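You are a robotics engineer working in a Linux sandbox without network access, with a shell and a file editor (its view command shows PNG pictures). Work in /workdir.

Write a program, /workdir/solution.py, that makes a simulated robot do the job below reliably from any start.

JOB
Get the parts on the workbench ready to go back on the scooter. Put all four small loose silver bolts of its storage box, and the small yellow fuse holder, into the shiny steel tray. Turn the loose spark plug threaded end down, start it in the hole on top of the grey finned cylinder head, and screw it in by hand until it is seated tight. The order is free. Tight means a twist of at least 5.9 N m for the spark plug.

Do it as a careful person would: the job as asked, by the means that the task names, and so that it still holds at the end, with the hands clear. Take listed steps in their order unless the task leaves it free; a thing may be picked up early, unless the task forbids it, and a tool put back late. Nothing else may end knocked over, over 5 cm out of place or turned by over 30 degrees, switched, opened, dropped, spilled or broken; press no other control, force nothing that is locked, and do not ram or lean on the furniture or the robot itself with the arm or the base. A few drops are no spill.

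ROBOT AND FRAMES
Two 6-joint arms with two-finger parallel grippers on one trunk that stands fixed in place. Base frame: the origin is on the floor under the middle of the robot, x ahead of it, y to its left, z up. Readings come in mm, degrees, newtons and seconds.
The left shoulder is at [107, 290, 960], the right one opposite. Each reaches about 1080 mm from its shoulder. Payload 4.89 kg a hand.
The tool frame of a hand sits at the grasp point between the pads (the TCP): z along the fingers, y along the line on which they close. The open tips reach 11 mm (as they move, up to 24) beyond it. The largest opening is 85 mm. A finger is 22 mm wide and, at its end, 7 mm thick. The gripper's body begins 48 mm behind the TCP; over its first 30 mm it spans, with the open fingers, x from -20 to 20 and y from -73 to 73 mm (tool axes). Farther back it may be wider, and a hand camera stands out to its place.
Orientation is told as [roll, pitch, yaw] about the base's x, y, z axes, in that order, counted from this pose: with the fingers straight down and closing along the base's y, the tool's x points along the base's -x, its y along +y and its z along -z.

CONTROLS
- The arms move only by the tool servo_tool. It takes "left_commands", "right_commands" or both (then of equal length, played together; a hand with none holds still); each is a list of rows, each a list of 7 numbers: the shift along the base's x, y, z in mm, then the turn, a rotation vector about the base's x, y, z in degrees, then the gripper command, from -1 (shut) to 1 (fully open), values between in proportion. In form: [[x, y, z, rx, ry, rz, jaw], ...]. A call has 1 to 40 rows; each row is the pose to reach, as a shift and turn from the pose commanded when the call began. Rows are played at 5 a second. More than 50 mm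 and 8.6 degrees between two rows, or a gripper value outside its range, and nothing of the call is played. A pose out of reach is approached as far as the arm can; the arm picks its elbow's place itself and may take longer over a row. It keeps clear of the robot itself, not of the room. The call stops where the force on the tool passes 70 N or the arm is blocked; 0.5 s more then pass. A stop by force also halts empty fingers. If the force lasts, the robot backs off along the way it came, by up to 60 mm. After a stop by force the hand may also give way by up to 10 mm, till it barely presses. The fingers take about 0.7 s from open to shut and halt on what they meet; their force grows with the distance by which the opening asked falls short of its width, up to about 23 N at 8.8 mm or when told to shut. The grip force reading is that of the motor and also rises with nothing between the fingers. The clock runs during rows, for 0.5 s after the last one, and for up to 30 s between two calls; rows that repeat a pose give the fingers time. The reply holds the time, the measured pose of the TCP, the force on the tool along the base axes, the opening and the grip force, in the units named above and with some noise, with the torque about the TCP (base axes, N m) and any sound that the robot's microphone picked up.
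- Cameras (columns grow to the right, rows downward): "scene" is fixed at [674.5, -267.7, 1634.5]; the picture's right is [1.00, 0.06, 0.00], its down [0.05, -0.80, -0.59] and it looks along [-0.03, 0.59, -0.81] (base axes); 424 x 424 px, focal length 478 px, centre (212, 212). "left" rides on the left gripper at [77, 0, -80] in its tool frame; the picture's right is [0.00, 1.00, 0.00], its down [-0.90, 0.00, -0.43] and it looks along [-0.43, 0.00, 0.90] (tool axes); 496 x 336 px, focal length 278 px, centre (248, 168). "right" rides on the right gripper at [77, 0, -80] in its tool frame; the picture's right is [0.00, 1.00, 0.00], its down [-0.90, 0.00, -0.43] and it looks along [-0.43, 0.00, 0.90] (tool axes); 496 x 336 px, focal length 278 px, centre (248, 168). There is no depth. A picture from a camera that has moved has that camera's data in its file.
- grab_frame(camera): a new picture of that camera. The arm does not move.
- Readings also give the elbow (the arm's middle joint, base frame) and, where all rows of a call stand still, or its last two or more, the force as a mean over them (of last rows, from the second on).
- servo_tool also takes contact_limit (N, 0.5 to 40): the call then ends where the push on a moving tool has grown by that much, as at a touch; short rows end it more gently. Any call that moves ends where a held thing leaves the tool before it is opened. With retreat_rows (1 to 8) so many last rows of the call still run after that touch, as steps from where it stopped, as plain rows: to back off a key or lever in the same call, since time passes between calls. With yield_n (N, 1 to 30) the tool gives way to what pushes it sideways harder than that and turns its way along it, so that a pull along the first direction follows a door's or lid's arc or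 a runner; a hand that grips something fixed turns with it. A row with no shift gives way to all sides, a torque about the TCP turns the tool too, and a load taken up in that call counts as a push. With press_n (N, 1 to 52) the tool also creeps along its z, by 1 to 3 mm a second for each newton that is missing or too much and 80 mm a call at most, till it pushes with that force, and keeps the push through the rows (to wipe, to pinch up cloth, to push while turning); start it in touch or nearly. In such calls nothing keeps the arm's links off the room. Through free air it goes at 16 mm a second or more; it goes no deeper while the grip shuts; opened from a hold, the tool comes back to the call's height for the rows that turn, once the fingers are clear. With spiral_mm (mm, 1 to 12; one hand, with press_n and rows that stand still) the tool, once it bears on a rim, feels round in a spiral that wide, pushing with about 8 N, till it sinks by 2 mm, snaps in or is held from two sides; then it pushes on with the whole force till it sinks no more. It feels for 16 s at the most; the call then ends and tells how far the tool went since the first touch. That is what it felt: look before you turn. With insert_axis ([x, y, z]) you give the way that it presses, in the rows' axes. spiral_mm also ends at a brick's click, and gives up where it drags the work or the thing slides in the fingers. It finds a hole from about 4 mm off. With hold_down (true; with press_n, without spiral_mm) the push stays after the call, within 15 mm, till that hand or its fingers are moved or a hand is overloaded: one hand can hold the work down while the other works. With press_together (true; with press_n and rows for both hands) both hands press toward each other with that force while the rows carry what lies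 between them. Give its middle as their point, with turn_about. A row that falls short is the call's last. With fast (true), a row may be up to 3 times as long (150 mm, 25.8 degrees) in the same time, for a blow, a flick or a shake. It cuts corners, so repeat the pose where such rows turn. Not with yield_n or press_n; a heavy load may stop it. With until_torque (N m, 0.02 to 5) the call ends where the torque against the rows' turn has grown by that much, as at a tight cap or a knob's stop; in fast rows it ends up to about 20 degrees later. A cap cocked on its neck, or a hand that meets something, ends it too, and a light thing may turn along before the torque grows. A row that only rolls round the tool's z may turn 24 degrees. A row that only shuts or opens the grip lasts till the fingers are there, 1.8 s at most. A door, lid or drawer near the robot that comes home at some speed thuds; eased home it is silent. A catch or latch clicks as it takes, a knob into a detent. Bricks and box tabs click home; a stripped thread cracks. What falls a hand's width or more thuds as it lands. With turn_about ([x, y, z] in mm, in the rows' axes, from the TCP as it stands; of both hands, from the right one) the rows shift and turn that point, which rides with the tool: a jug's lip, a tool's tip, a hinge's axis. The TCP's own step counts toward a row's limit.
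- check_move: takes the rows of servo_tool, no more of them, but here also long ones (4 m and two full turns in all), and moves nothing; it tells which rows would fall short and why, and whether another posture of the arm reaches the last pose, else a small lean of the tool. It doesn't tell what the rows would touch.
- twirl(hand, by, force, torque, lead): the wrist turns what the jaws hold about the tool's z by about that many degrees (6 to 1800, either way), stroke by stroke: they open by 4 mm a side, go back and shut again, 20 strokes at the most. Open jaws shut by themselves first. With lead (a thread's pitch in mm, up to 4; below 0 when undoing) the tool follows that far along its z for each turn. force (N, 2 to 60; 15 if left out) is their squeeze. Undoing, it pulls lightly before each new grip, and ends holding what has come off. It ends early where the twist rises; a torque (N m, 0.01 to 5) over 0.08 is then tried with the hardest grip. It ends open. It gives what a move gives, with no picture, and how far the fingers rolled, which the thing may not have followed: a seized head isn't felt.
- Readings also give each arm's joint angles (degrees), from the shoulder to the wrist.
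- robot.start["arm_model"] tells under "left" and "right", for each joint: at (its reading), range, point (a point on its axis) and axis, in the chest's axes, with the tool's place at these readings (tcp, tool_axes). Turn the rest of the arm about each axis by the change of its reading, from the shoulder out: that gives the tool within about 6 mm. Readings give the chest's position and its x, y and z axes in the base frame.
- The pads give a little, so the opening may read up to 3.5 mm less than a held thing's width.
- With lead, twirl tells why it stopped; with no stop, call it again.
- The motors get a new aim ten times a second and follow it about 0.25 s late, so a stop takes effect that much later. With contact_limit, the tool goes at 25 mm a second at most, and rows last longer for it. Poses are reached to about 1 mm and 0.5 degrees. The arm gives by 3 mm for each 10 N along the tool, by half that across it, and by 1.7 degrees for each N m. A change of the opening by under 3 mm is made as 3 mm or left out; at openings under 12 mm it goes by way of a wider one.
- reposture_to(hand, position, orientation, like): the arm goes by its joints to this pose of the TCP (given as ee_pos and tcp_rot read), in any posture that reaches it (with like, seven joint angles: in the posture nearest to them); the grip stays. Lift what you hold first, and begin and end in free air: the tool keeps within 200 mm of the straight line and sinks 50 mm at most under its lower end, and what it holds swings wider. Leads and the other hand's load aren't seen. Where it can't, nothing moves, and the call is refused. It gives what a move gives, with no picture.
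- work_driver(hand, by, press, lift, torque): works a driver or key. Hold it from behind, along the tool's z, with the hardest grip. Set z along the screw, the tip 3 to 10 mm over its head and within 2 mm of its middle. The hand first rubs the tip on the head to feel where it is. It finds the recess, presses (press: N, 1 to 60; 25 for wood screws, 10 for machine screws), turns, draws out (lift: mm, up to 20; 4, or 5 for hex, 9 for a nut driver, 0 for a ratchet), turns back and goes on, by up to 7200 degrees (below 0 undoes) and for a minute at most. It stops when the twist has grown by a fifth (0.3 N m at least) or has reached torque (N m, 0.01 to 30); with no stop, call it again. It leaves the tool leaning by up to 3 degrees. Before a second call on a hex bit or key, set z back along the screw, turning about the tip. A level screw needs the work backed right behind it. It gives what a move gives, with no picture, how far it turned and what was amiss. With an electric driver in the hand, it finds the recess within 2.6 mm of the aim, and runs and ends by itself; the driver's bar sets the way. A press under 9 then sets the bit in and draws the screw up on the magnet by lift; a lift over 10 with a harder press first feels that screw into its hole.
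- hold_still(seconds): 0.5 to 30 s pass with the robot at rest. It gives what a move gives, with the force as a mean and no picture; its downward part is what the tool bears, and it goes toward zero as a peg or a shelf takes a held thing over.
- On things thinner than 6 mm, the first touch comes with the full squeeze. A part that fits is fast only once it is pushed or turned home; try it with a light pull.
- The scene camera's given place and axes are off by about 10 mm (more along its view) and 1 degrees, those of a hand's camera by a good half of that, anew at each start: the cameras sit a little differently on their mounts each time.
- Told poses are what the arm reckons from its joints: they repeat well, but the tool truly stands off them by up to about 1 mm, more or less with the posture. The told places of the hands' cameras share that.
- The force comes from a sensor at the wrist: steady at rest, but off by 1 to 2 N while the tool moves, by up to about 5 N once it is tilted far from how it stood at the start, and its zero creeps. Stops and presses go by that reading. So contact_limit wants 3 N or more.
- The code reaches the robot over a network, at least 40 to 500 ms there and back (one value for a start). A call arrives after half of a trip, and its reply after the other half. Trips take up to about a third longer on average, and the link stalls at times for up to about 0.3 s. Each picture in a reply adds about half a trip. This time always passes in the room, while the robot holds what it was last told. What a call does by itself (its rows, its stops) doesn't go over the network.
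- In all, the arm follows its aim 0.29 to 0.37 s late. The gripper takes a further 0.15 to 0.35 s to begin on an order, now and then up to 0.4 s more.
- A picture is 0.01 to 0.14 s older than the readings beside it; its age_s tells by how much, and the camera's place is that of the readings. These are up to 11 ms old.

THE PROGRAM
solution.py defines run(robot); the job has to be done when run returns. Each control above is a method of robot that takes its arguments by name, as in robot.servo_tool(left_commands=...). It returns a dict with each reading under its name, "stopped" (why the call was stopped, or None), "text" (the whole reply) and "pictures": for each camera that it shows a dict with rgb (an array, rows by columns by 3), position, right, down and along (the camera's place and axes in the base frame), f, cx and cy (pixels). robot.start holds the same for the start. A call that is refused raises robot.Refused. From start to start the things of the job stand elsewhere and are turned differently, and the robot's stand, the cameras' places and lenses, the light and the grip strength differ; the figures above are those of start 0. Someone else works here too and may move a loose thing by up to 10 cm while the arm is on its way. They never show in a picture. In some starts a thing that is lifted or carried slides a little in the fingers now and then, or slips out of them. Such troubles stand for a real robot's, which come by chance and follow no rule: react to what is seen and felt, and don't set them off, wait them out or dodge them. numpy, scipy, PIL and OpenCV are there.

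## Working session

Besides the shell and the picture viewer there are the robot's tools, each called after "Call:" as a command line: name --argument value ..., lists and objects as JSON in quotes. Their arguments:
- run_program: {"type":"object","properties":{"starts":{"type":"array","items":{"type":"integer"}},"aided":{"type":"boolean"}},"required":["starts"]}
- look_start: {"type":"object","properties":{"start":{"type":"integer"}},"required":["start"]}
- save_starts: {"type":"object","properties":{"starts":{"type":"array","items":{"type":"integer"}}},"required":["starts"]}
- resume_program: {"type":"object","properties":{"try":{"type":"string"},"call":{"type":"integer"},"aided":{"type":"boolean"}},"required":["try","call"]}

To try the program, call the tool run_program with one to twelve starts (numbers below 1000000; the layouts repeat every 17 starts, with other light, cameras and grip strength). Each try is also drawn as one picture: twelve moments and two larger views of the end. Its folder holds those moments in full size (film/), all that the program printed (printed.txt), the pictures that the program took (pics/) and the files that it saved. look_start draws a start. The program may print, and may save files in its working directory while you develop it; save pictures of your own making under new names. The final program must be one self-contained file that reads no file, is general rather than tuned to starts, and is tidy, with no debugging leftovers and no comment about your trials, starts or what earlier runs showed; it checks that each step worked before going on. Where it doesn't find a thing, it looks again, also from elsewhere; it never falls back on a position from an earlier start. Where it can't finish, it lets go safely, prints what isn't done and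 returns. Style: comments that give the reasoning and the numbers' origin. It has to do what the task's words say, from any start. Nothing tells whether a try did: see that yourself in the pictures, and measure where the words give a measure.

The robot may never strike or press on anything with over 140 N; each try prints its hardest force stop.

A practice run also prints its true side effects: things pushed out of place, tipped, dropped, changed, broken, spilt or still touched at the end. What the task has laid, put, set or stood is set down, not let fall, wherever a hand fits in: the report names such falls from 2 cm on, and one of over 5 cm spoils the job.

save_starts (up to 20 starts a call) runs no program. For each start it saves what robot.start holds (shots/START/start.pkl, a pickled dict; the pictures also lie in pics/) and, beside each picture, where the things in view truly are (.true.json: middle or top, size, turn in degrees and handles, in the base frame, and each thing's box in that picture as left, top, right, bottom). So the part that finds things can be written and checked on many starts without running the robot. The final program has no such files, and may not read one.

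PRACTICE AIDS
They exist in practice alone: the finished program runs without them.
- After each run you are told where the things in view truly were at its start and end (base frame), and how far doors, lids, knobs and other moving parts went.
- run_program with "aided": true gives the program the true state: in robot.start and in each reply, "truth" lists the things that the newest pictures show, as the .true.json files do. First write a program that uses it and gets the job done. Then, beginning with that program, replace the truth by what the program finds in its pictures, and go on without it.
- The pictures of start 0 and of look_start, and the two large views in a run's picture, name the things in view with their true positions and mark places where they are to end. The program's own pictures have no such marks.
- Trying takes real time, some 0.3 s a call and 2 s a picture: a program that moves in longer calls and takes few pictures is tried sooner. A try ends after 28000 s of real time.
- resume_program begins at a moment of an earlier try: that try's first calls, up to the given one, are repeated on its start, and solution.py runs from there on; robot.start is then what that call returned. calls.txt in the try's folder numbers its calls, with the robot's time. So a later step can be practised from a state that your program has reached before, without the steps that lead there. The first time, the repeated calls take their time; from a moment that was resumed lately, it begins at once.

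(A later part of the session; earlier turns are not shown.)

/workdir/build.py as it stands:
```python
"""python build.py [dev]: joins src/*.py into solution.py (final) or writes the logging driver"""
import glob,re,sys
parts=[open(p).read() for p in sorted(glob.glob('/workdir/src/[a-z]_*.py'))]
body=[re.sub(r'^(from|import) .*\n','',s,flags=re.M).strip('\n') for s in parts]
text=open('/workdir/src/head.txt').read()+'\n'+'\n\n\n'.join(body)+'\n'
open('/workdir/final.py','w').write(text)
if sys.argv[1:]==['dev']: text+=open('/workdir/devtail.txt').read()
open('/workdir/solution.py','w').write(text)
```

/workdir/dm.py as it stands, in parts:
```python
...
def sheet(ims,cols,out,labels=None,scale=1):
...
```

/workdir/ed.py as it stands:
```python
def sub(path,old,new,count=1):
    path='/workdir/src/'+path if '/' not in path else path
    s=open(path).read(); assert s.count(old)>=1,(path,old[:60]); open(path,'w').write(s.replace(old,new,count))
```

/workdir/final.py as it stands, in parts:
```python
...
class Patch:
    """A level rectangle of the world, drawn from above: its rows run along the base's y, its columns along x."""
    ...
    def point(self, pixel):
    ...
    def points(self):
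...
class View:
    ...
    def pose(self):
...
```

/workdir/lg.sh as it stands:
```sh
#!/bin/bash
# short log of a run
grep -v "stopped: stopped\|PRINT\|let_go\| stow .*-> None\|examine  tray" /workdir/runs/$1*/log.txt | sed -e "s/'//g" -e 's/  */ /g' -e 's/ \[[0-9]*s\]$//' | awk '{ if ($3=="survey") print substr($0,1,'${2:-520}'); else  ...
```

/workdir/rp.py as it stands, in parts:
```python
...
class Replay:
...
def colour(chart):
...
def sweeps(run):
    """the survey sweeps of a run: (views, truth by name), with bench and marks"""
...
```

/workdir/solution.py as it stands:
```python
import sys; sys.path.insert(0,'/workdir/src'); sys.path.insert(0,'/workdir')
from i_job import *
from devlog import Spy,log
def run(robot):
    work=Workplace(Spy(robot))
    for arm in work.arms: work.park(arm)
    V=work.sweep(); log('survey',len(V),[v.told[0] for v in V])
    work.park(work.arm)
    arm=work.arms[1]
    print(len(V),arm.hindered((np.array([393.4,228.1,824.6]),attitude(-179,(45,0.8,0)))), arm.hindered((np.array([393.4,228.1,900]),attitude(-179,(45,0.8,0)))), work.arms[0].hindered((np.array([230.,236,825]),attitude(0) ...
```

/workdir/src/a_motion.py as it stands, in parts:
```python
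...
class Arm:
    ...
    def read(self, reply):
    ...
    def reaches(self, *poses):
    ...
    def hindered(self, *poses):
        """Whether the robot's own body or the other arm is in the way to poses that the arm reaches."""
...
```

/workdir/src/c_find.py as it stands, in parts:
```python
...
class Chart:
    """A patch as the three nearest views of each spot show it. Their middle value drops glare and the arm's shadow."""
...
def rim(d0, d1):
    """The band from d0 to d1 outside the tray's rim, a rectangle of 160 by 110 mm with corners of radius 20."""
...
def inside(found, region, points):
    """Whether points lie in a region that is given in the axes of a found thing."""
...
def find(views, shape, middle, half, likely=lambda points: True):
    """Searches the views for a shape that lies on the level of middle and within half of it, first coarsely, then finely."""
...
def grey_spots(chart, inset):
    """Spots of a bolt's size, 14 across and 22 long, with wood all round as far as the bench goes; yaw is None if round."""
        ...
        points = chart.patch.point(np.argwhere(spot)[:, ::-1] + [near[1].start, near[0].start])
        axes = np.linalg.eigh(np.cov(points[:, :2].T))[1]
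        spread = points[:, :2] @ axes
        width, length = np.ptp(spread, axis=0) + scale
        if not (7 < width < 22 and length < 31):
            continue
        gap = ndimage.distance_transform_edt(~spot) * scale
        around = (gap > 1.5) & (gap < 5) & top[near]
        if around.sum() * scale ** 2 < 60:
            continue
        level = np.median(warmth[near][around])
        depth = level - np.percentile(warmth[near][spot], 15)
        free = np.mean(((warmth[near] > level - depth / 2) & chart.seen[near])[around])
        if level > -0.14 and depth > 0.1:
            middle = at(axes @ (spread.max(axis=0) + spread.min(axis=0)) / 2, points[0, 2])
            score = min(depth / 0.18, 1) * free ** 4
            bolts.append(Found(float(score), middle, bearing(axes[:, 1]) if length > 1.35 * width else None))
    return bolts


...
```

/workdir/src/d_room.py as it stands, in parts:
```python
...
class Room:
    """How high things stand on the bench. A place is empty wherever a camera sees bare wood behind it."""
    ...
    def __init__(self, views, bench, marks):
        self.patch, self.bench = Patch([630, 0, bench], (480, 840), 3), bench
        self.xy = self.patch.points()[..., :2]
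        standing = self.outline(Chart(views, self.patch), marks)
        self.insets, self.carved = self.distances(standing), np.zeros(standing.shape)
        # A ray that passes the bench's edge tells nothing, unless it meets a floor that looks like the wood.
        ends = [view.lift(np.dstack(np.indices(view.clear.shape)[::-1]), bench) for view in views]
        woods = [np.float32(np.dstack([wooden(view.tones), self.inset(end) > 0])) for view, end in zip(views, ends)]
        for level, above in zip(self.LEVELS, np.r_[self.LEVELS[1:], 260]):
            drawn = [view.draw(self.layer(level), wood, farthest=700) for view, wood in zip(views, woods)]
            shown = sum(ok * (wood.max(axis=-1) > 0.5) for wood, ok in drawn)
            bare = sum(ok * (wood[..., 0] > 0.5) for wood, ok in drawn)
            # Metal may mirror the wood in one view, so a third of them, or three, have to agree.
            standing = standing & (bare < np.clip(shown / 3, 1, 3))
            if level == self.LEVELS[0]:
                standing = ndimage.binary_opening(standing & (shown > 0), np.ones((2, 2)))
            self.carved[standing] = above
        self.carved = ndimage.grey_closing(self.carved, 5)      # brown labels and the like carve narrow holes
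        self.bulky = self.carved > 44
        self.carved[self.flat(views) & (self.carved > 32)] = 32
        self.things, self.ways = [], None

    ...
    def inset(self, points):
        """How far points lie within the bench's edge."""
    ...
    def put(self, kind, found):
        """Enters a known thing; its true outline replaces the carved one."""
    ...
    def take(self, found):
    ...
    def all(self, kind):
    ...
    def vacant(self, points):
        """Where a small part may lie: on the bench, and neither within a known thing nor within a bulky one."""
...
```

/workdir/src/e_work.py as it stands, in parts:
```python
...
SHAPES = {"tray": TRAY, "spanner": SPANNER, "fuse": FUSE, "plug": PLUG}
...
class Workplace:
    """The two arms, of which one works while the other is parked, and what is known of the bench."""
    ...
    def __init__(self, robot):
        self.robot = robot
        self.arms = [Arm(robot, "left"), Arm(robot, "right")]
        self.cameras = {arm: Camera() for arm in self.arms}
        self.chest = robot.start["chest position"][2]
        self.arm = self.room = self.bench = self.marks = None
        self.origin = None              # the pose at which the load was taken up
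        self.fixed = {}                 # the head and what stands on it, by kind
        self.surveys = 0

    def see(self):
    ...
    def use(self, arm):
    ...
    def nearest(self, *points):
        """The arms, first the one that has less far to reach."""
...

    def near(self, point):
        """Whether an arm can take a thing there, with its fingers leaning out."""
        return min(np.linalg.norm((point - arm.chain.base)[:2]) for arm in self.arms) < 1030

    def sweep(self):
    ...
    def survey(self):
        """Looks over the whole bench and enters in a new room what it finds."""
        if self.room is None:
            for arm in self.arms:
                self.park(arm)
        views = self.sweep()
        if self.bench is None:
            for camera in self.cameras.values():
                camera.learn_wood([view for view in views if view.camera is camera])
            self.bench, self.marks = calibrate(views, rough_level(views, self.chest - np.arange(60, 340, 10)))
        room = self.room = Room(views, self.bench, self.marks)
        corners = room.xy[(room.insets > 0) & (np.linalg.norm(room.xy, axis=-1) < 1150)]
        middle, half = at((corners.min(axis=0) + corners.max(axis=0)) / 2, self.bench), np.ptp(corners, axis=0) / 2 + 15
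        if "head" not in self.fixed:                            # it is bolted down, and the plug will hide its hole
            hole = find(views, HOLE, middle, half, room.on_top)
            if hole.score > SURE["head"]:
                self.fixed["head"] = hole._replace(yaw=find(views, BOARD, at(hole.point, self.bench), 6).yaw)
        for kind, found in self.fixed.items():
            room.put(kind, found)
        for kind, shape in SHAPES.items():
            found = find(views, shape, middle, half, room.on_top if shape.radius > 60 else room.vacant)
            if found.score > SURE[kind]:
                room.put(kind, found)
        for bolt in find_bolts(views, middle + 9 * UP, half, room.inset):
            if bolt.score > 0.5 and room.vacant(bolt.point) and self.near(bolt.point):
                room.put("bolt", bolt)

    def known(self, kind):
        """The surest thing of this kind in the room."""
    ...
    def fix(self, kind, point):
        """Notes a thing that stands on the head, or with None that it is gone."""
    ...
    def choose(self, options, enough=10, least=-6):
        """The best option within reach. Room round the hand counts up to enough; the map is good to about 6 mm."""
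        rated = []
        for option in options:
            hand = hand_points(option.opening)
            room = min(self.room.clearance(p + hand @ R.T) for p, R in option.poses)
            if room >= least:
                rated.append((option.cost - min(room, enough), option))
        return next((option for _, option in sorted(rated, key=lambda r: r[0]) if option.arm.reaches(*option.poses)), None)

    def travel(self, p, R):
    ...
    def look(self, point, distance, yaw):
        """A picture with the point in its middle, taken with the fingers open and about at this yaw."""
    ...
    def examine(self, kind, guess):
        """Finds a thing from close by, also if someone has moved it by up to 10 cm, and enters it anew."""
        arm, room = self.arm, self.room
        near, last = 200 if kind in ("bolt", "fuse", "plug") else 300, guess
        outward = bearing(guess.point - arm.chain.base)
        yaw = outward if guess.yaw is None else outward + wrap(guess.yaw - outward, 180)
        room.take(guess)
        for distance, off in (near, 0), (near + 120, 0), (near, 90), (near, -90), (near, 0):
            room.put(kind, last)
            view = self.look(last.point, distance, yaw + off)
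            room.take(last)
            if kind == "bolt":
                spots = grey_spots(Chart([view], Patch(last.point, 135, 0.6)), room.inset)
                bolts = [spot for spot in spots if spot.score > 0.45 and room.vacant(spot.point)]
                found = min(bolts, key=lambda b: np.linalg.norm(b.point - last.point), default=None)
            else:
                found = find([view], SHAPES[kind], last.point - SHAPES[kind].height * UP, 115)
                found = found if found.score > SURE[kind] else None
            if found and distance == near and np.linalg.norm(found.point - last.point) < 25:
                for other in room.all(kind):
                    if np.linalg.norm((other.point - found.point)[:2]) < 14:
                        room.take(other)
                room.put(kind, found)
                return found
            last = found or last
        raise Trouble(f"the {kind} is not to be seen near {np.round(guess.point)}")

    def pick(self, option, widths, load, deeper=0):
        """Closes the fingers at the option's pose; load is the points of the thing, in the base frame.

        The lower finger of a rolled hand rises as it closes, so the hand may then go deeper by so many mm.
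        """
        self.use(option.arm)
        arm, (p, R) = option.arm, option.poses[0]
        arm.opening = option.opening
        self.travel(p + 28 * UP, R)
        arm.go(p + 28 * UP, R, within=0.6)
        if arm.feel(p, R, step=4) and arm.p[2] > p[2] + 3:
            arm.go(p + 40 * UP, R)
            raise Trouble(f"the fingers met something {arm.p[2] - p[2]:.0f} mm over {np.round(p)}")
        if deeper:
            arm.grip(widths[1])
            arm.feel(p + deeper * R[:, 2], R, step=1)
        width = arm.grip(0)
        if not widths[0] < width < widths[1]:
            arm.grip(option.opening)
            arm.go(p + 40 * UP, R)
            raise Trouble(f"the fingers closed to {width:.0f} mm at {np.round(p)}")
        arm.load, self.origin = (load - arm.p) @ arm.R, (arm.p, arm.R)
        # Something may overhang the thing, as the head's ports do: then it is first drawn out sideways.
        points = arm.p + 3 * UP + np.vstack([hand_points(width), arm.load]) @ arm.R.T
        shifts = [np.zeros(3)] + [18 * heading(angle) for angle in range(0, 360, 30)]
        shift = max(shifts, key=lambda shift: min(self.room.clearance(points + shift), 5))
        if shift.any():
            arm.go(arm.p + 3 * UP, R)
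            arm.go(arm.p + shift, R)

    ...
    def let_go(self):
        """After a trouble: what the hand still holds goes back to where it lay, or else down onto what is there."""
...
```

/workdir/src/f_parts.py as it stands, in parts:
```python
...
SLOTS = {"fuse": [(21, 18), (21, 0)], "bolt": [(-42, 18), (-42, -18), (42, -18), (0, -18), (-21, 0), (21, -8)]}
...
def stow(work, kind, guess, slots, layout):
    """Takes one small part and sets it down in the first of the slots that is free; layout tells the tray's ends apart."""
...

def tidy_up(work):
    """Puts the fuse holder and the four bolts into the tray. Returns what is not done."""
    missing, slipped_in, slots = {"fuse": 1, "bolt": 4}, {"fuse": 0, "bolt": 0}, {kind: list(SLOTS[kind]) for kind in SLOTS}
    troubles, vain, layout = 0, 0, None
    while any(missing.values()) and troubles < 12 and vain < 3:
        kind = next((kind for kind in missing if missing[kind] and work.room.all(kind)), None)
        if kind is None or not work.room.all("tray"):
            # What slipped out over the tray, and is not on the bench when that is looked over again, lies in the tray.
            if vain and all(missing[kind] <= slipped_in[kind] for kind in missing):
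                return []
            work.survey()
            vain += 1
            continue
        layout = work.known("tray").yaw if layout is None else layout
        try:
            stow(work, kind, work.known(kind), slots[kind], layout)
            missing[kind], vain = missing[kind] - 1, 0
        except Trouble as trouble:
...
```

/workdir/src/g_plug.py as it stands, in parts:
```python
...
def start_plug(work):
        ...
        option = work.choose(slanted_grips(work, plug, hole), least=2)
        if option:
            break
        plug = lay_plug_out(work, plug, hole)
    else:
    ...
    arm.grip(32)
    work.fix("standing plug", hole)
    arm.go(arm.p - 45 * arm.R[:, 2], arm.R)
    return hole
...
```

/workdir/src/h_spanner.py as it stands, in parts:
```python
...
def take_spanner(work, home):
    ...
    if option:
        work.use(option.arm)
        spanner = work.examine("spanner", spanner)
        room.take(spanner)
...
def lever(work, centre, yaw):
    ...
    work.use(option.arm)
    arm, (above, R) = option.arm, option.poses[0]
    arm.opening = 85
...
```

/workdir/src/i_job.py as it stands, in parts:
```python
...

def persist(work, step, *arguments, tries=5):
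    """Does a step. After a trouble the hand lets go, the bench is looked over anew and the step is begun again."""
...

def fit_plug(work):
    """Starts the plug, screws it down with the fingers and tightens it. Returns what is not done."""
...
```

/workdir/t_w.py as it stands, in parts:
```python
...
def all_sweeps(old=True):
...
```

View /workdir/v/a.png

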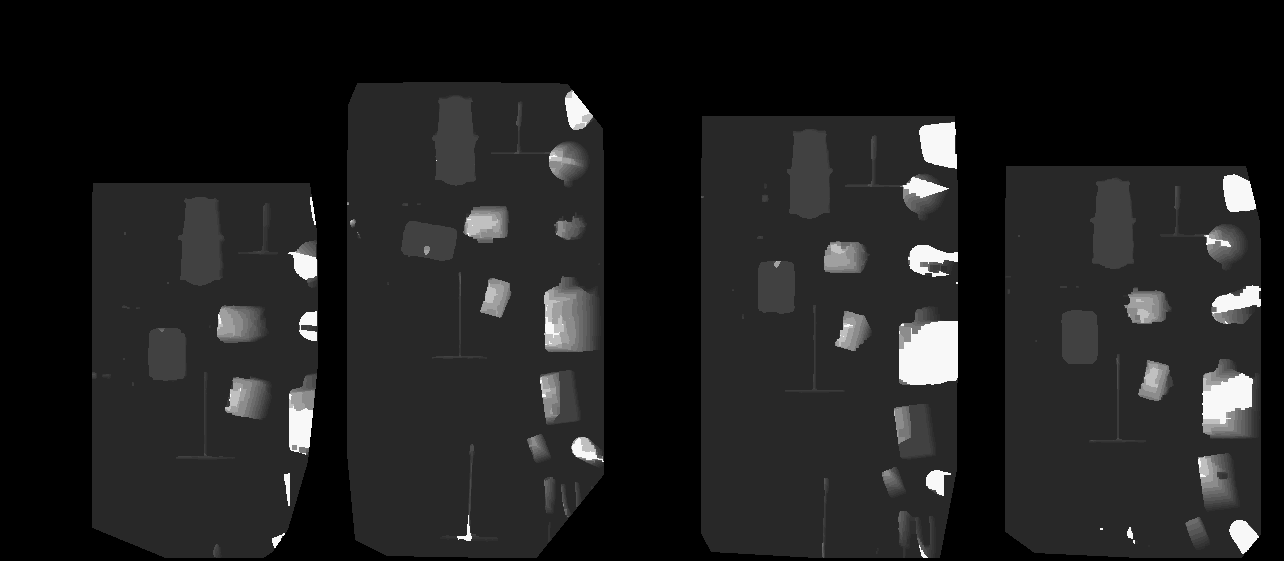

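```bash
cd /workdir; cat > t_u.py <<'E'
from t_w import *
ims=[]
for run,k,pt in (('032_start6',0,(223,281)),('030_start13',4,(962,-123)),('033_start1',0,(995,404))):
    S,b,m=sweeps(run); V,T=S[k]; room=Room(V,b,m); patch=Patch([*pt,b+9],45,0.6)
    c=Chart(V,patch); im=colour(c); top=(room.inset(patch.points())>0)[::-1]
    im[top&~ndimage.binary_erosion(top,border_value=1)]=(255,0,0); ims.append(im)
    k=0
    for v in sorted(V,key=lambda v:np.linalg.norm(v.pose()[0]-patch.middle)):
        c=Chart([v],patch)
        if c.seen[75,75] and k<5: ims.append(colour(c)); k+=1; print('  ',v.pose()[0],[(round(f.score,2),f.point[:2]) for f in grey_spots(c,room.inset)])
    ims+= [np.zeros_like(ims[0])]*(5-k)
sheet(ims,6,'v/a.png',scale=1.4)
E
python t_u.py
```

```text
   [ 210.99  201.69 1203.9 ] [(0.89, array([231.09, 239.29]))]
   [ 617.5    60.83 1202.71] []
   [ 644.64 -164.95 1194.55] [(0.31, array([ 958.17, -154.96]))]
   [ 571.63 -275.71 1194.41] [(0.37, array([ 966.53, -123.39]))]
   [ 684.34 -446.01 1195.06] [(0.34, array([ 920.37, -143.41])), (1.0, array([ 955.03, -122.93]))]
   [ 494.69 -145.04 1194.59] []
   [ 781.79  325.66 1199.81] [(1.0, array([992.23, 408.5 ])), (1.0, array([1005.65,  417.08]))]
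   [ 727.47  433.07 1198.32] [(1.0, array([995.21, 403.99])), (1.0, array([1012.71,  404.39]))]
   [ 656.08  398.27 1198.78] [(1.0, array([999.02, 404.87])), (1.0, array([1021.58,  408.26]))]
   [ 688.16  152.98 1198.85] [(1.0, array([997.28, 418.12]))]
   [ 558.27  432.57 1198.86] [(0.59, array([1031.34,  362.01])), (1.0, array([1004.24,  403.11])), (0.89, array([1032.57,  404.38]))]
```

View /workdir/v/a.png

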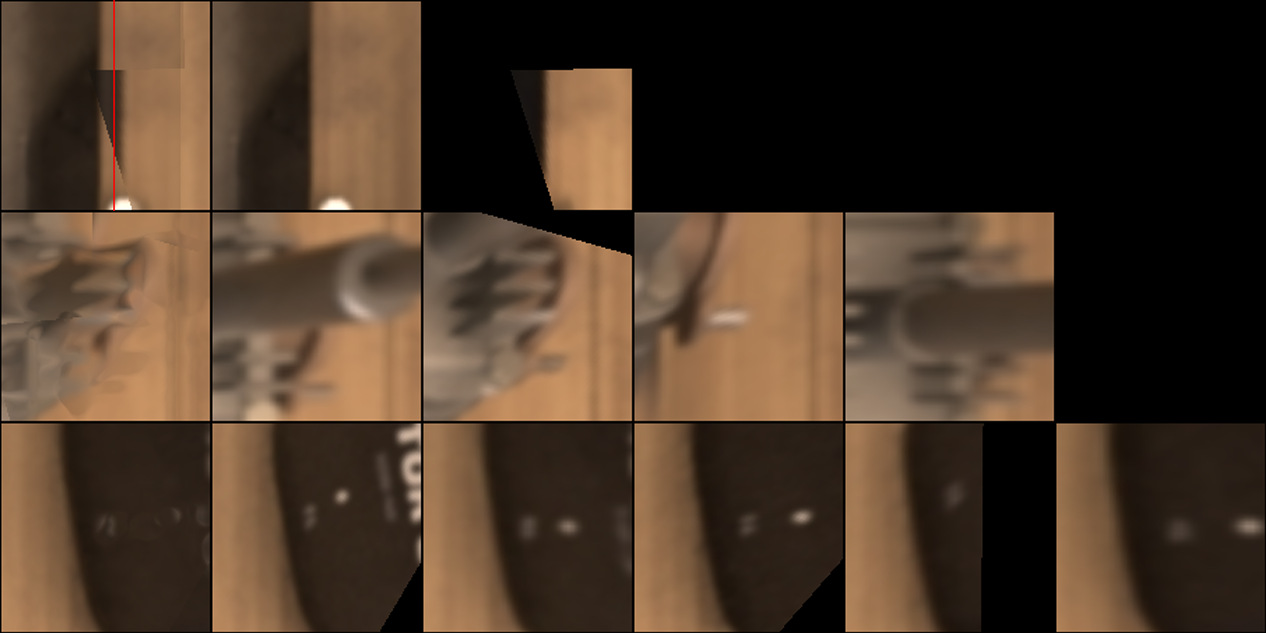

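```bash
cd /workdir; python - <<'E'
from ed import sub
sub('c_find.py','''        if around.sum() * scale ** 2 < 60:
            continue''','''        if around.sum() * scale ** 2 < 60 or not chart.seen[near][gap < 3].all():
            continue''')
sub('c_find.py','if level > -0.14 and depth > 0.1:','if level > -0.14 and depth > 0.1 and np.median(chart.light[near][around]) > -1:')
sub('d_room.py','self.bulky = self.carved > 44','self.bulky = ndimage.binary_opening(self.carved > 44, iterations=4)      # wider than a bolt')
sub('e_work.py','''        self.surveys = 0
''','''        self.sought = dict(SHAPES)      # the loose things, but for those that are where they are to end
        self.surveys = 0
''')
sub('e_work.py','''    def near(self, point):
        """Whether an arm can take a thing there, with its fingers leaning out."""
        return min(np.linalg.norm((point - arm.chain.base)[:2]) for arm in self.arms) < 1030
''','''    def near(self, points):
        """Whether an arm can take a thing there, with its fingers leaning out."""
        return np.min([np.linalg.norm((points - arm.chain.base)[..., :2], axis=-1) for arm in self.arms], axis=0) < 1030
''')
sub('e_work.py','''        for kind, shape in SHAPES.items():
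            found = find(views, shape, middle, half, room.on_top if shape.radius > 60 else room.vacant)
''','''        small = lambda points: room.vacant(points) & self.near(points)
        for kind, shape in self.sought.items():
            found = find(views, shape, middle, half, room.on_top if shape.radius > 60 else small)
''')
sub('e_work.py','if bolt.score > 0.5 and room.vacant(bolt.point) and self.near(bolt.point):','if bolt.score > 0.5 and small(bolt.point):')
sub('e_work.py','''        return next((option for _, option in sorted(rated, key=lambda r: r[0]) if option.arm.reaches(*option.poses)), None)
''','''        for _, option in sorted(rated, key=lambda r: r[0]):
            if option.arm.reaches(*option.poses):
                self.use(option.arm)
                if not option.arm.hindered(*option.poses):
                    return option
        return None
''')
sub('e_work.py','''        """The best option within reach. Room round the hand counts up to enough; the map is good to about 6 mm."""''','''        """The best option within reach; its arm is then in use. Room counts up to enough; the map is good to about 6 mm."""''')
sub('e_work.py','''            room.put(kind, last)
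            view = self.look(last.point, distance, yaw + off)
            room.take(last)
''','''            room.put(kind, last)
            try:
                view = self.look(last.point, distance, yaw + off)
            finally:
                room.take(last)
''')
sub('e_work.py','''        self.use(option.arm)
        arm, (p, R) = option.arm, option.poses[0]
        arm.opening = option.opening''','''        self.use(option.arm)
        arm, (p, R) = option.arm, option.poses[0]
        arm.opening = option.opening''')
sub('g_plug.py','''    work.fix("standing plug", hole)
''','''    del work.sought["plug"]
    work.fix("standing plug", hole)
''')
sub('h_spanner.py','''    if option:
        work.use(option.arm)
        spanner =''','''    if option:
        spanner =''')
sub('h_spanner.py','''    work.use(option.arm)
    arm, (above, R) = option.arm, option.poses[0]''','''    arm, (above, R) = option.arm, option.poses[0]''')
s=open('src/f_parts.py').read()
a=s.index('def tidy_up'); s=s[:a]+'''def stow_all(work, kind, wanted, layout):
    """Puts so many parts of one kind into the tray; returns how many are left."""
    slots, slipped_in, troubles, vain, tray_seen = list(SLOTS[kind]), 0, 0, 0, False
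    while wanted and troubles < 10 and vain < 3:
        try:
            if not (work.room.all(kind) and work.room.all("tray")):
                # What slipped out over the tray, and is not on the bench when that is looked over again, lies in the tray.
                if vain and wanted <= slipped_in and work.room.all("tray"):
                    return 0
                vain += 1
                work.survey()
                continue
            if not tray_seen:
                work.use(work.nearest(work.known(kind).point, work.known("tray").point)[0])
                work.examine("tray", work.known("tray"))
            stow(work, kind, work.known(kind), slots, layout)
            wanted, vain, tray_seen = wanted - 1, 0, True
        except Trouble as trouble:
            print(f"With the {kind}: {trouble}")
            troubles, tray_seen = troubles + 1, False
            work.let_go()
            if isinstance(trouble, Lost):
                slipped_in += inside(work.known("tray"), rim(-60, 15), work.arm.p)
                vain = 1
                work.survey()
    return wanted


def tidy_up(work):
    """Puts the fuse holder into the tray, as its metal tab would pass for a bolt, and then the bolts. Returns what is not done."""
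    layout = persist(work, lambda work: work.known("tray").yaw)
    left = {"fuse holder": stow_all(work, "fuse", 1, layout)}
    if not left["fuse holder"]:
        del work.sought["fuse"]
    left["bolts"] = stow_all(work, "bolt", 4, layout)
    return [f"{name} not in the tray: {count}" for name, count in left.items() if count]
'''
open('src/f_parts.py','w').write(s)
s=open('src/i_job.py').read()
a=s.index('def persist'); b=s.index('def fit_plug'); P=s[a:b]
open('src/i_job.py','w').write(s[:a]+s[b:])
open('src/e_work.py','a').write('\n\n'+P.rstrip()+'\n')
E
cat > t_u.py <<'E'
from t_w import *
import time
for name,V,T,b,m in all_sweeps():
    if name[:11] not in('030_start13','030_start6.','032_start6.','033_start1.','033_start8.'): continue
    w=Workplace(Replay(name.split('.')[0])); w.bench,w.marks=b,m; w.sweep=lambda:V; w.park=lambda a:None
    t=time.time(); w.survey(); out=[]
    for k,n in(('plug','spark plug'),('fuse','fuse holder'),('tray','parts tray'),('spanner','plug spanner'),('bolt','box bolt')):
        for f in w.room.all(k):
            d=min([np.linalg.norm((f.point-t['centre'])[:2]) for t in T.get(n,[])],default=-1)
            out.append(f'{k[0]}{f.score:.2f}/{d:.0f}'+(str(f.point[:2]) if d>20 else ''))
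    print(name,'%.0fs'%(time.time()-t),' '.join(out),flush=True)
E
python t_u.py
```

```text
030_start13.0 28s p1.02/1 f0.93/18 t0.94/3 s1.20/2 b1.00/2 b1.00/2 b1.00/1 b1.00/1
030_start13.1 26s p1.00/0 f0.90/18 t0.90/2 s1.18/1 b1.00/2 b1.00/2 b1.00/1 b1.00/1
030_start13.2 27s p1.03/1 f0.95/18 t1.00/2 s1.22/1 b1.00/2 b1.00/2 b1.00/1 b1.00/1
030_start13.3 28s p1.06/1 f0.94/18 t0.87/2 s1.20/1 b1.00/2 b1.00/2 b0.67/323[ 949.5  -131.89] b1.00/1 b1.00/1
030_start13.4 31s p0.78/415[ 727.5 -526.5] f0.92/18 t0.93/2 b1.00/1 b0.69/332[ 962.71 -123.05] b1.00/0 b1.00/0
030_start13.5 30s p0.76/499[1068.5 -578.5] f0.94/18 t0.94/2 b1.00/2 b1.00/2 b0.80/146[791.34 -49.78] b1.00/1 b1.00/2
030_start13.6 32s p0.78/229[665.5   5. ] f0.93/19 t0.87/2 b1.00/3 b1.00/2 b1.00/1
030_start13.7 34s p0.90/291[1087.  -299.5] f0.94/18 t0.98/2 b1.00/2 b1.00/2 b0.68/336[ 918.36 -210.4 ] b0.75/148[793.15 -49.07] b1.00/1 b1.00/0
030_start6.0 40s p1.08/2 f0.83/13 t1.00/2 s1.18/2 b1.00/1 b1.00/2 b1.00/2
030_start6.1 42s p1.14/2 f0.97/14 t1.02/2 s1.18/2 b1.00/1 b1.00/2 b1.00/2
030_start6.2 43s p1.10/2 t1.00/2 s1.18/2 b1.00/2 b1.00/2 b1.00/2
030_start6.3 52s p0.81/909[ 885.5 -708. ] t1.02/2 b1.00/1 b1.00/1 b0.97/375[713.37  84.81] b1.00/3 b1.00/428[710.56 247.73] b1.00/319[590.3  250.14]
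030_start6.4 52s p0.94/1040[ 999.5 -809.5] f1.00/15 t1.00/2 b1.00/2 b1.00/2 b0.57/376[714.69  86.53] b0.75/260[592.23  87.62] b1.00/1 b0.60/429[711.31 248.77] b1.00/318[589.89 249.14]
030_start6.5 49s p0.83/72[581.  191.5] f0.86/13 t1.01/2 b0.75/2 b1.00/2 b0.79/259[590.56  89.17] b0.99/376[713.77  88.86] b1.00/3 b1.00/318[589.63 248.32] b1.00/429[711.61 249.19]
030_start6.6 47s p0.89/462[947.5 523. ] f0.98/14 t1.02/2 b1.00/1 b1.00/3 b0.74/260[592.67  85.98] b0.76/375[713.4  85.5] b1.00/2 b0.80/430[713.23 247.34] b1.00/320[592.19 249.83]
Still running in the background as job /tmp/bash_jobs.1000/3b80914ea46c (pid 5430).
```

```bash
cd /workdir; sleep 100; cat /tmp/bash_jobs.1000/3b80914ea46c/stdout | tail -3; python build.py dev; python -m pyflakes final.py 2>/dev/null | head; python -c "import solution"
```

```text
032_start6.0 42s p1.08/3 f1.00/14 t0.97/2 s1.18/2 b1.00/1 b1.00/3 b0.75/259[591.18  87.64] b0.82/376[713.56  88.16] b1.00/2 b0.99/430[712.23 248.79] b1.00/319[590.25 249.79]
033_start1.0 41s p1.05/2 f1.03/17 t0.98/1 s1.21/1 b1.00/1 b1.00/2 b1.00/1
033_start8.0 38s p1.07/0 f1.04/17 t1.04/1 s1.22/2 b1.00/2 b1.00/1 b1.00/2 b1.00/2
```

Call:
run_program --starts '[6,13]' --aided true

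```text
start 6: the program ran to its end; ended at 1139 s after 739 calls; force stops 0; side effects: none; picture: runs/034_start6/film.png
truly, at the start (base frame, mm): box bolt middle [350.0, -7.0, 807.0], turned -93.0 degrees; parts tray middle [472.0, 115.0, 812.0], turned -9.0 degrees; box bolt middle [320.0, 73.0, 807.0], turned -96.0 degrees; box bolt middle [301.0, 116.0, 811.0], turned 21.0 degrees; box bolt middle [230.0, 236.0, 811.0], turned 61.0 degrees; fuse holder middle [254.0, 153.0, 806.0], turned -66.0 degrees; cylinder head middle [650.0, 170.0, 849.0], turned -90.0 degrees; scooter battery middle [670.0, -50.0, 850.0], turned -15.0 degrees; drive case cover middle [550.0, 419.0, 813.0], turned -90.0 degrees; 8 mm T-wrench middle [565.0, -102.0, 806.0], turned 0.0 degrees; plug spanner middle [740.0, 457.0, 811.0], turned 0.0 degrees; spark plug middle [416.0, 230.0, 808.0], turned -90.0 degrees; air box lid middle [880.0, -120.0, 871.0], turned -90.0 degrees; lid middle [910.0, 510.0, 1015.0], turned -80.0 degrees; measuring jug middle [890.0, 150.0, 872.0], turned -90.0 degrees; air filter box middle [880.0, -100.0, 825.0], turned -90.0 degrees
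truly, at the end (base frame, mm): box bolt middle [507.0, 87.0, 811.0], turned -7.0 degrees; parts tray middle [472.0, 115.0, 812.0], turned -9.0 degrees; box bolt middle [513.0, 126.0, 811.0], turned -97.0 degrees; box bolt middle [433.0, 143.0, 815.0], turned -24.0 degrees; box bolt middle [230.0, 236.0, 811.0], turned 61.0 degrees; fuse holder middle [446.0, 99.0, 810.0], turned 171.0 degrees; cylinder head middle [650.0, 170.0, 849.0], turned -90.0 degrees; drive case cover middle [550.0, 419.0, 813.0], turned -90.0 degrees
truly, parts that move: left bench drawer slides from 0 (shut) to 340 (open) mm: 0 at the start, 0 to 0 on the way, 0 at the end
The plug is tight with 7.2 N m.
With the bolt: the fingers met something 40 mm over [591. 257. 828.]
With the bolt: the fingers met something 40 mm over [591. 257. 828.]
With the bolt: the fingers met something 40 mm over [590. 257. 828.]
With the bolt: the fingers met something 40 mm over [718. 250. 826.]
With the bolt: the fingers met something 40 mm over [719.  80. 828.]
With the bolt: the fingers met something 40 mm over [584.  70. 828.]
With the bolt: the fingers met something 40 mm over [591. 257. 828.]
With the bolt: the fingers met something 40 mm over [723. 260. 828.]
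With the bolt: the fingers met something 40 mm over [720.  80. 828.]
With the bolt: the fingers met something 41 mm over [584.  69. 828.]
Not done: bolts not in the tray: 1

start 13: the program ran to its end; ended at 1270 s after 746 calls; force stops 0; side effects: plug spanner was pushed out of place; plug spanner was dropped, not set down; picture: runs/034_start13/film.png
truly, at the start (base frame, mm): box bolt middle [550.0, -307.0, 807.0], turned -93.0 degrees; parts tray middle [650.0, -220.0, 812.0], turned -90.0 degrees; box bolt middle [520.0, -227.0, 807.0], turned -96.0 degrees; box bolt middle [652.0, -5.0, 811.0], turned -148.0 degrees; box bolt middle [523.0, 142.0, 811.0], turned 111.0 degrees; fuse holder middle [451.0, -286.0, 806.0], turned -2.0 degrees; cylinder head middle [850.0, -130.0, 849.0], turned -90.0 degrees; spark plug middle [616.0, -70.0, 808.0], turned -90.0 degrees; drive case cover middle [750.0, 119.0, 813.0], turned -90.0 degrees; 8 mm T-wrench middle [765.0, -402.0, 806.0], turned 0.0 degrees; left bench drawer middle [589.0, -145.0, 670.0], slid to 0.0 (shut 0.0, open 340.0)
truly, at the end (base frame, mm): box bolt middle [631.0, -262.0, 811.0], turned -90.0 degrees; parts tray middle [650.0, -220.0, 812.0], turned -90.0 degrees; box bolt middle [668.0, -262.0, 811.0], turned -179.0 degrees; box bolt middle [666.0, -180.0, 815.0], turned 178.0 degrees; box bolt middle [665.0, -221.0, 815.0], turned 51.0 degrees; fuse holder middle [632.0, -203.0, 810.0], turned -90.0 degrees; cylinder head middle [850.0, -130.0, 849.0], turned -90.0 degrees
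truly, parts that move: left bench drawer slides from 0 (shut) to 340 (open) mm: 0 at the start, 0 to 0 on the way, 0 at the end
Trouble: it slipped out of the left hand at [ 768.  181. 1102.]
Trouble: no spanner is to be seen
Trouble: no spanner is to be seen
Trouble: no spanner is to be seen
Trouble: no spanner is to be seen
Not done: the spanner is not back in its place
```

```bash
cd /workdir; ./lg.sh 034_start6 700 | cut -c1-700 | head -60; echo; ./lg.sh 034_start13 300 | sed -n 1,32p
```

```text
 85.0 #71 survey 799.5879526018101 [(head, F(1.10 [651. 168.5 897.6] 146)), (tray, F(0.97 [473. 113.5 824.6] 171)), (spanner, F(1.18 [741. 455.5 810.6] 90)), (fuse, F(1.01 [248.5 166.5 809.6] 297)), (plug, F(1.09 [418. 228.5 808.6] 1)), (bolt, F(1.00 [350.8 -8.1 808.6] 92)), (bolt, F(1.00 [320.9 70.5 808.6] 91)), (bolt, F(0.75 [591.4 87.9 808.6] None)), (bolt, F(0.78 [714. 88.7 808.6] None)), (bolt, F(1.00 [301.1 113.8 808.6] None)), (bolt, F(0.80 [711.7 249.3 808.6] None)), (bolt, F(1.00 [590.4 249.9 808.6] None))]
 136.9 #86 sight_hole (,,) [651. 168.5 897.6] -> ([650.7 168.8 898.2],0.7)
 143.4 #90 examine plug F(1.09 [418. 228.5 808.6] 1) -> F(1.17 [418.5 228. 808.6] 1)
 159.1 #100 pick Opt(0.1 left 36 [426.5 228.1 825.7] yaw 1 lean [0. 0.]) (9,21) -> None
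 168.9 #108 set_down [427.6 272.4 825.7] -> True
 168.9 #108 lay_plug_out F(1.17 [418.5 228. 808.6] 1) [650.7 168.8 897.6] -> F(1.00 [420. 270. 808.6] 17)
 172.9 #113 examine plug F(1.00 [420. 270. 808.6] 17) -> F(1.33 [420.5 268.5 808.6] 17)
 188.7 #121 pick Opt(6.4 left 30 [396.5 261.1 824.7] yaw -163 lean [43. 13.2]) (8,13) -> None
 208.5 #134 start_thread [650.7 168.8 897.6] Hold([70.7 -0.3 70.7] [28.4 0. 53.3]) -> True
 228.3 #145 plug_top [650.7 168.8 897.6] -> 962.8
 360.8 #210 plug_top [650.3 169.6 897.6] -> 952.8
 484.5 #279 find_flats 15.8 -> None
 502.5 #294 find_flats 15.8 -> 104.8
 513.3 #300 plug_top [650.4 169.7 897.6] -> 944.8
 513.3 #300 run_down [650.7 168.8 897.6] -> ([650.4 169.7 897.6],104.8)
 521.4 #308 examine spanner F(1.18 [741. 455.5 810.6] 90) -> F(1.12 [741. 454.5 810.6] 90)
 543.2 #319 pick Opt(0.0 left 24 [734.7 428.5 831.2] yaw -88 lean [14.5 28.1]) (9,15) -> None
 568.4 #335 fit_socket Hold([91.6 0.2 40. ] [83.9 -0. 60.4]) [650.4 169.7 897.6] 104.8 -> 14.4
 597.3 #353 lever [650.4 169.7 897.6] 14.4 -> (7.2,-1.2)
 613.9 #360 pull_spanner Hold([91.6 0.2 40. ] [83.9 -0. 60.4]) [650.4 169.7 897.6] -1.2 -> None
 630.7 #369 set_down [722.5 437.9 829.4] -> True
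 630.7 #369 lay_spanner Hold([91.6 0.2 40. ] [83.9 -0. 60.4]) F(1.18 [741. 455.5 810.6] 90) -> None
 647.7 #380 examine fuse F(1.01 [248.5 166.5 809.6] 297) -> F(1.04 [247.5 166. 809.6] 294)
 659.4 #388 pick Opt(0.1 left 38 [245.1 171.5 825.7] yaw -66 lean [0. 0.]) (4,25) -> None
 673.0 #398 set_down [467.5 95.7 829.6] 6 -> True
 698.4 #412 examine bolt F(1.00 [350.8 -8.1 808.6] 92) -> F(1.00 [349.7 -9.9 808.6] 89)
 707.2 #419 pick Opt(0.2 left 36 [349.7 -9.9 825.7] yaw -91 lean [0. 0.]) (4,25) -> None
 722.8 #430 set_down [509.3 89.2 830.4] 6 -> True
 738.3 #439 examine bolt F(1.00 [320.9 70.5 808.6] 91) -> F(1.00 [319.8 70.5 808.6] 90)
 747.1 #446 pick Opt(0.2 left 36 [319.8 70.5 825.7] yaw -90 lean [0. 0.]) (4,25) -> None
 759.7 #456 set_down [515.5 124.2 829.9] 6 -> True
 773.6 #467 examine bolt F(1.00 [301.1 113.8 808.6] None) -> F(1.00 [303.2 111.1 808.6] None)
 782.0 #473 pick Opt(0.0 left 36 [303.2 111.1 825.7] yaw -52 lean [0. 0.]) (4,25) -> None
 794.7 #484 set_down [432.6 138. 829.5] 6 -> True
 816.3 #502 examine bolt F(1.00 [590.4 249.9 808.6] None) -> F(1.00 [595.2 252. 808.6] None)
 826.9 #509 pick Opt(2.6 left 36 [591. 256.6 827.7] yaw -47 lean [ 10.1 -11. ]) (4,25) !! Trouble the fingers met something 40 mm over [591. 257. 828.]
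 826.9 #509 stow bolt F(1.00 [590.4 249.9 808.6] None) ((0,-18),(-21,0),(21,-8)) 170.8 !! Trouble the fingers met something 40 mm over [591. 257. 828.]
 849.7 #529 examine bolt F(0.90 [595.2 252. 808.6] None) -> F(1.00 [594.9 252. 808.6] None)
 862.2 #537 pick Opt(2.6 left 36 [590.7 256.6 827.7] yaw -47 lean [ 10.1 -11. ]) (4,25) !! Trouble the fingers met something 40 mm over [591. 257. 828.]
 862.2 #537 stow bolt F(0.90 [595.2 252. 808.6] None) ((0,-18),(-21,0),(21,-8)) 170.8 !! Trouble the fingers met something 40 mm over [591. 257. 828.]
 884.2 #556 examine bolt F(0.81 [594.9 252. 808.6] None) -> F(1.00 [594.7 252. 808.6] None)
 898.4 #566 pick Opt(2.6 left 36 [590.5 256.6 827.7] yaw -47 lean [ 10.1 -11. ]) (4,25) !! Trouble the fingers met something 40 mm over [590. 257. 828.]
 898.4 #566 stow bolt F(0.81 [594.9 252. 808.6] None) ((0,-18),(-21,0),(21,-8)) 170.8 !! Trouble the fingers met something 40 mm over [590. 257. 828.]
 914.9 #579 examine bolt F(0.80 [711.7 249.3 808.6] None) -> F(1.00 [717.8 249.7 808.6] None)
 927.6 #587 pick Opt(3.5 left 27 [717.8 249.7 825.7] yaw -120 lean [0. 0.]) (4,25) !! Trouble the fingers met something 40 mm over [718. 250. 826.]
 927.6 #587 stow bolt F(0.80 [711.7 249.3 808.6] None) ((0,-18),(-21,0),(21,-8)) 170.8 !! Trouble the fingers met something 40 mm over [718. 250. 826.]
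 947.8 #600 examine bolt F(0.78 [714. 88.7 808.6] None) -> F(1.00 [715.7 85.1 808.6] None)
 955.5 #606 pick Opt(2.6 left 36 [719.1 79.9 827.7] yaw -57 lean [-8.2 12.6]) (4,25) !! Trouble the fingers met something 40 mm over [719. 80. 828.]
 955.5 #606 stow bolt F(0.78 [714. 88.7 808.6] None) ((0,-18),(-21,0),(21,-8)) 170.8 !! Trouble the fingers met something 40 mm over [719. 80. 828.]
 989.8 #631 examine bolt F(0.75 [591.4 87.9 808.6] None) -> F(1.00 [590.4 79.7 808.6] None)
1001.1 #640 pick Opt(5.5 left 36 [583.9 69.5 828. ] yaw -123 lean [16.2 25.2]) (4,25) !! Trouble the fingers met something 40 mm over [584. 70. 828.]
1001.1 #640 stow bolt F(0.75 [591.4 87.9 808.6] None) ((0,-18),(-21,0),(21,-8)) 170.8 !! Trouble the fingers met something 40 mm over [584. 70. 828.]
1024.7 #658 examine bolt F(0.73 [594.7 252. 808.6] None) -> F(1.00 [595.1 252.2 808.6] None)
1035.4 #666 pick Opt(2.6 left 36 [590.9 256.8 827.7] yaw -47 lean [ 10.2 -11. ]) (4,25) !! Trouble the fingers met something 40 mm over [591. 257. 828.]
1035.4 #666 stow bolt F(0.73 [594.7 252. 808.6] None) ((0,-18),(-21,0),(21,-8)) 170.8 !! Trouble the fingers met something 40 mm over [591. 257. 828.]
1053.1 #679 examine bolt F(0.72 [717.8 249.7 808.6] None) -> F(1.00 [716.8 249.3 808.6] None)
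1061.4 #685 pick Opt(5.4 left 36 [722.8 259.8 828. ] yaw 60 lean [-14.8 -26.1]) (4,25) !! Trouble the fingers met something 40 mm over [723. 260. 828.]
1061.4 #685 stow bolt F(0.72 [717.8 249.7 808.6] None) ((0,-18),(-21,0),(21,-8)) 170.8 !! Trouble the fingers met something 40 mm over [723. 260. 828.]
1080.7 #698 examine bolt F(0.71 [715.7 85.1 808.6] None) -> F(1.00 [716.6 85.1 808.6] None)
1088.5 #704 pick Opt(2.6 left 36 [720. 79.9 827.7] yaw -57 lean [-8.2 12.6]) (4,25) !! Trouble the fingers met something 40 mm over [720. 80. 828.]

 88.2 #71 survey 799.6071179547826 [(head, F(0.97 [ 847.5 -130. 897.6] 0)), (tray, F(0.95 [ 647.5 -220.5 824.6] 90)), (spanner, F(1.20 [939.5 156.5 810.6] 90)), (fuse, F(0.95 [ 432.5 -285. 809.6] -1)), (plug, F(1.04 [616. -70.5 808.6] 1)), (bolt, F(1.00 [ 548.6 -306.9 808.6] 91)), (bolt, F(1.00 [ 51
 137.8 #84 sight_hole (,,) [ 847.5 -130. 897.6] -> ([ 849.1 -129.6 896.1],0.5)
 142.9 #88 examine plug F(1.04 [616. -70.5 808.6] 1) -> F(1.22 [616. -70.5 808.6] 1)
 158.8 #96 pick Opt(8.4 right 30 [590.9 -70.9 824.7] yaw -179 lean [45. 0.8]) (8,13) -> None
 180.0 #109 start_thread [ 849.1 -129.6 897.6] Hold([71. 0. 70.5] [29.1 0. 53.4]) -> True
 200.2 #121 plug_top [ 849.1 -129.6 897.6] -> 961.6
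 339.1 #187 plug_top [ 849.4 -129.9 897.6] -> 951.4
 454.4 #244 find_flats 16.0 -> 143.4
 465.4 #250 plug_top [ 849.7 -129.9 897.6] -> 943.8
 465.4 #250 run_down [ 849.1 -129.6 897.6] -> ([ 849.7 -129.9 897.6],143.4)
 477.2 #257 examine spanner F(1.20 [939.5 156.5 810.6] 90) -> F(1.19 [940.5 157.5 810.6] 90)
 493.0 #267 pick Opt(0.0 left 24 [934.2 131.5 831.2] yaw -88 lean [14.5 28.1]) (9,15) -> None
 519.8 #283 fit_socket Hold([91.5 0.4 40.3] [83.6 -0. 60.6]) [ 849.7 -129.9 897.6] 143.4 -> -6.6
 554.0 #302 lever [ 849.7 -129.9 897.6] -6.6 -> (7.5,-19.9)
 574.3 #310 pull_spanner Hold([91.5 0.4 40.3] [83.6 -0. 60.6]) [ 849.7 -129.9 897.6] -19.9 -> None
 580.8 #312 heard: thud
 580.8 #312 set_down [919. 131.5 829.5] !! Lost it slipped out of the left hand at [ 768. 181. 1102.]
 580.8 #312 lay_spanner Hold([91.5 0.4 40.3] [83.6 -0. 60.6]) F(1.20 [939.5 156.5 810.6] 90) !! Lost it slipped out of the left hand at [ 768. 181. 1102.]
 665.7 #380 survey 799.6071179547826 [(head, F(0.97 [ 847.5 -130. 897.6] 0)), (standing plug, F(1.00 [ 849.1 -129.6 897.6] 0)), (tray, F(0.90 [ 647.5 -220. 824.6] 90)), (fuse, F(0.93 [ 432.5 -285. 809.6] -1)), (bolt, F(1.00 [ 548.1 -307.2 808.6] 90)), (bolt, F(1.00 [ 518.2 -227.4 808.6] 89)), (bolt,
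 784.5 #450 survey 799.6071179547826 [(head, F(0.97 [ 847.5 -130. 897.6] 0)), (standing plug, F(1.00 [ 849.1 -129.6 897.6] 0)), (tray, F(1.00 [ 647.5 -220. 824.6] 90)), (fuse, F(0.99 [ 433. -285. 809.6] -1)), (bolt, F(1.00 [ 548.2 -308.4 808.6] 89)), (bolt, F(1.00 [ 518.3 -228. 808.6] 88)), (bolt, F
 899.0 #518 survey 799.6071179547826 [(head, F(0.97 [ 847.5 -130. 897.6] 0)), (standing plug, F(1.00 [ 849.1 -129.6 897.6] 0)), (tray, F(0.88 [ 647.5 -220. 824.6] 90)), (fuse, F(0.96 [ 432.5 -285. 809.6] -1)), (bolt, F(1.00 [ 548.7 -309. 808.6] 90)), (bolt, F(1.00 [ 518.5 -227.4 808.6] 92)), (bolt, 
1013.6 #586 survey 799.6071179547826 [(head, F(0.97 [ 847.5 -130. 897.6] 0)), (standing plug, F(1.00 [ 849.1 -129.6 897.6] 0)), (tray, F(0.94 [ 647.5 -220. 824.6] 90)), (fuse, F(0.93 [ 433. -285.5 809.6] 1)), (bolt, F(1.00 [ 548.5 -308.4 808.6] 92)), (bolt, F(1.00 [ 518.7 -228. 808.6] 90)), (bolt, F
1060.3 #595 examine fuse F(0.93 [ 433. -285.5 809.6] 1) -> F(1.09 [ 433. -285.5 809.6] -1)
1071.9 #603 pick Opt(0.1 right 38 [ 427. -285.4 825.7] yaw -1 lean [0. 0.]) (4,25) -> None
1084.9 #613 set_down [ 631.1 -179.8 829.8] 6 -> True
1106.7 #627 examine bolt F(1.00 [ 548.5 -308.4 808.6] 92) -> F(1.00 [ 549.1 -308.1 808.6] 89)
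1117.2 #635 pick Opt(0.4 right 36 [ 549.1 -308.1 825.7] yaw 89 lean [0. 0.]) (4,25) -> None
1130.5 #645 set_down [ 630.2 -263. 829.5] 6 -> True
1144.1 #654 examine bolt F(1.00 [ 518.7 -228. 808.6] 90) -> F(1.00 [ 518.7 -228. 808.6] 90)
1153.9 #662 pick Opt(0.3 right 36 [ 518.7 -228. 825.7] yaw 90 lean [0. 0.]) (4,25) -> None
1165.6 #672 set_down [ 666.4 -263.3 829. ] 6 -> True
1178.8 #682 examine bolt F(1.00 [652.2 -5. 808.6] None) -> F(1.00 [652.9 -4.2 808.6] None)
```

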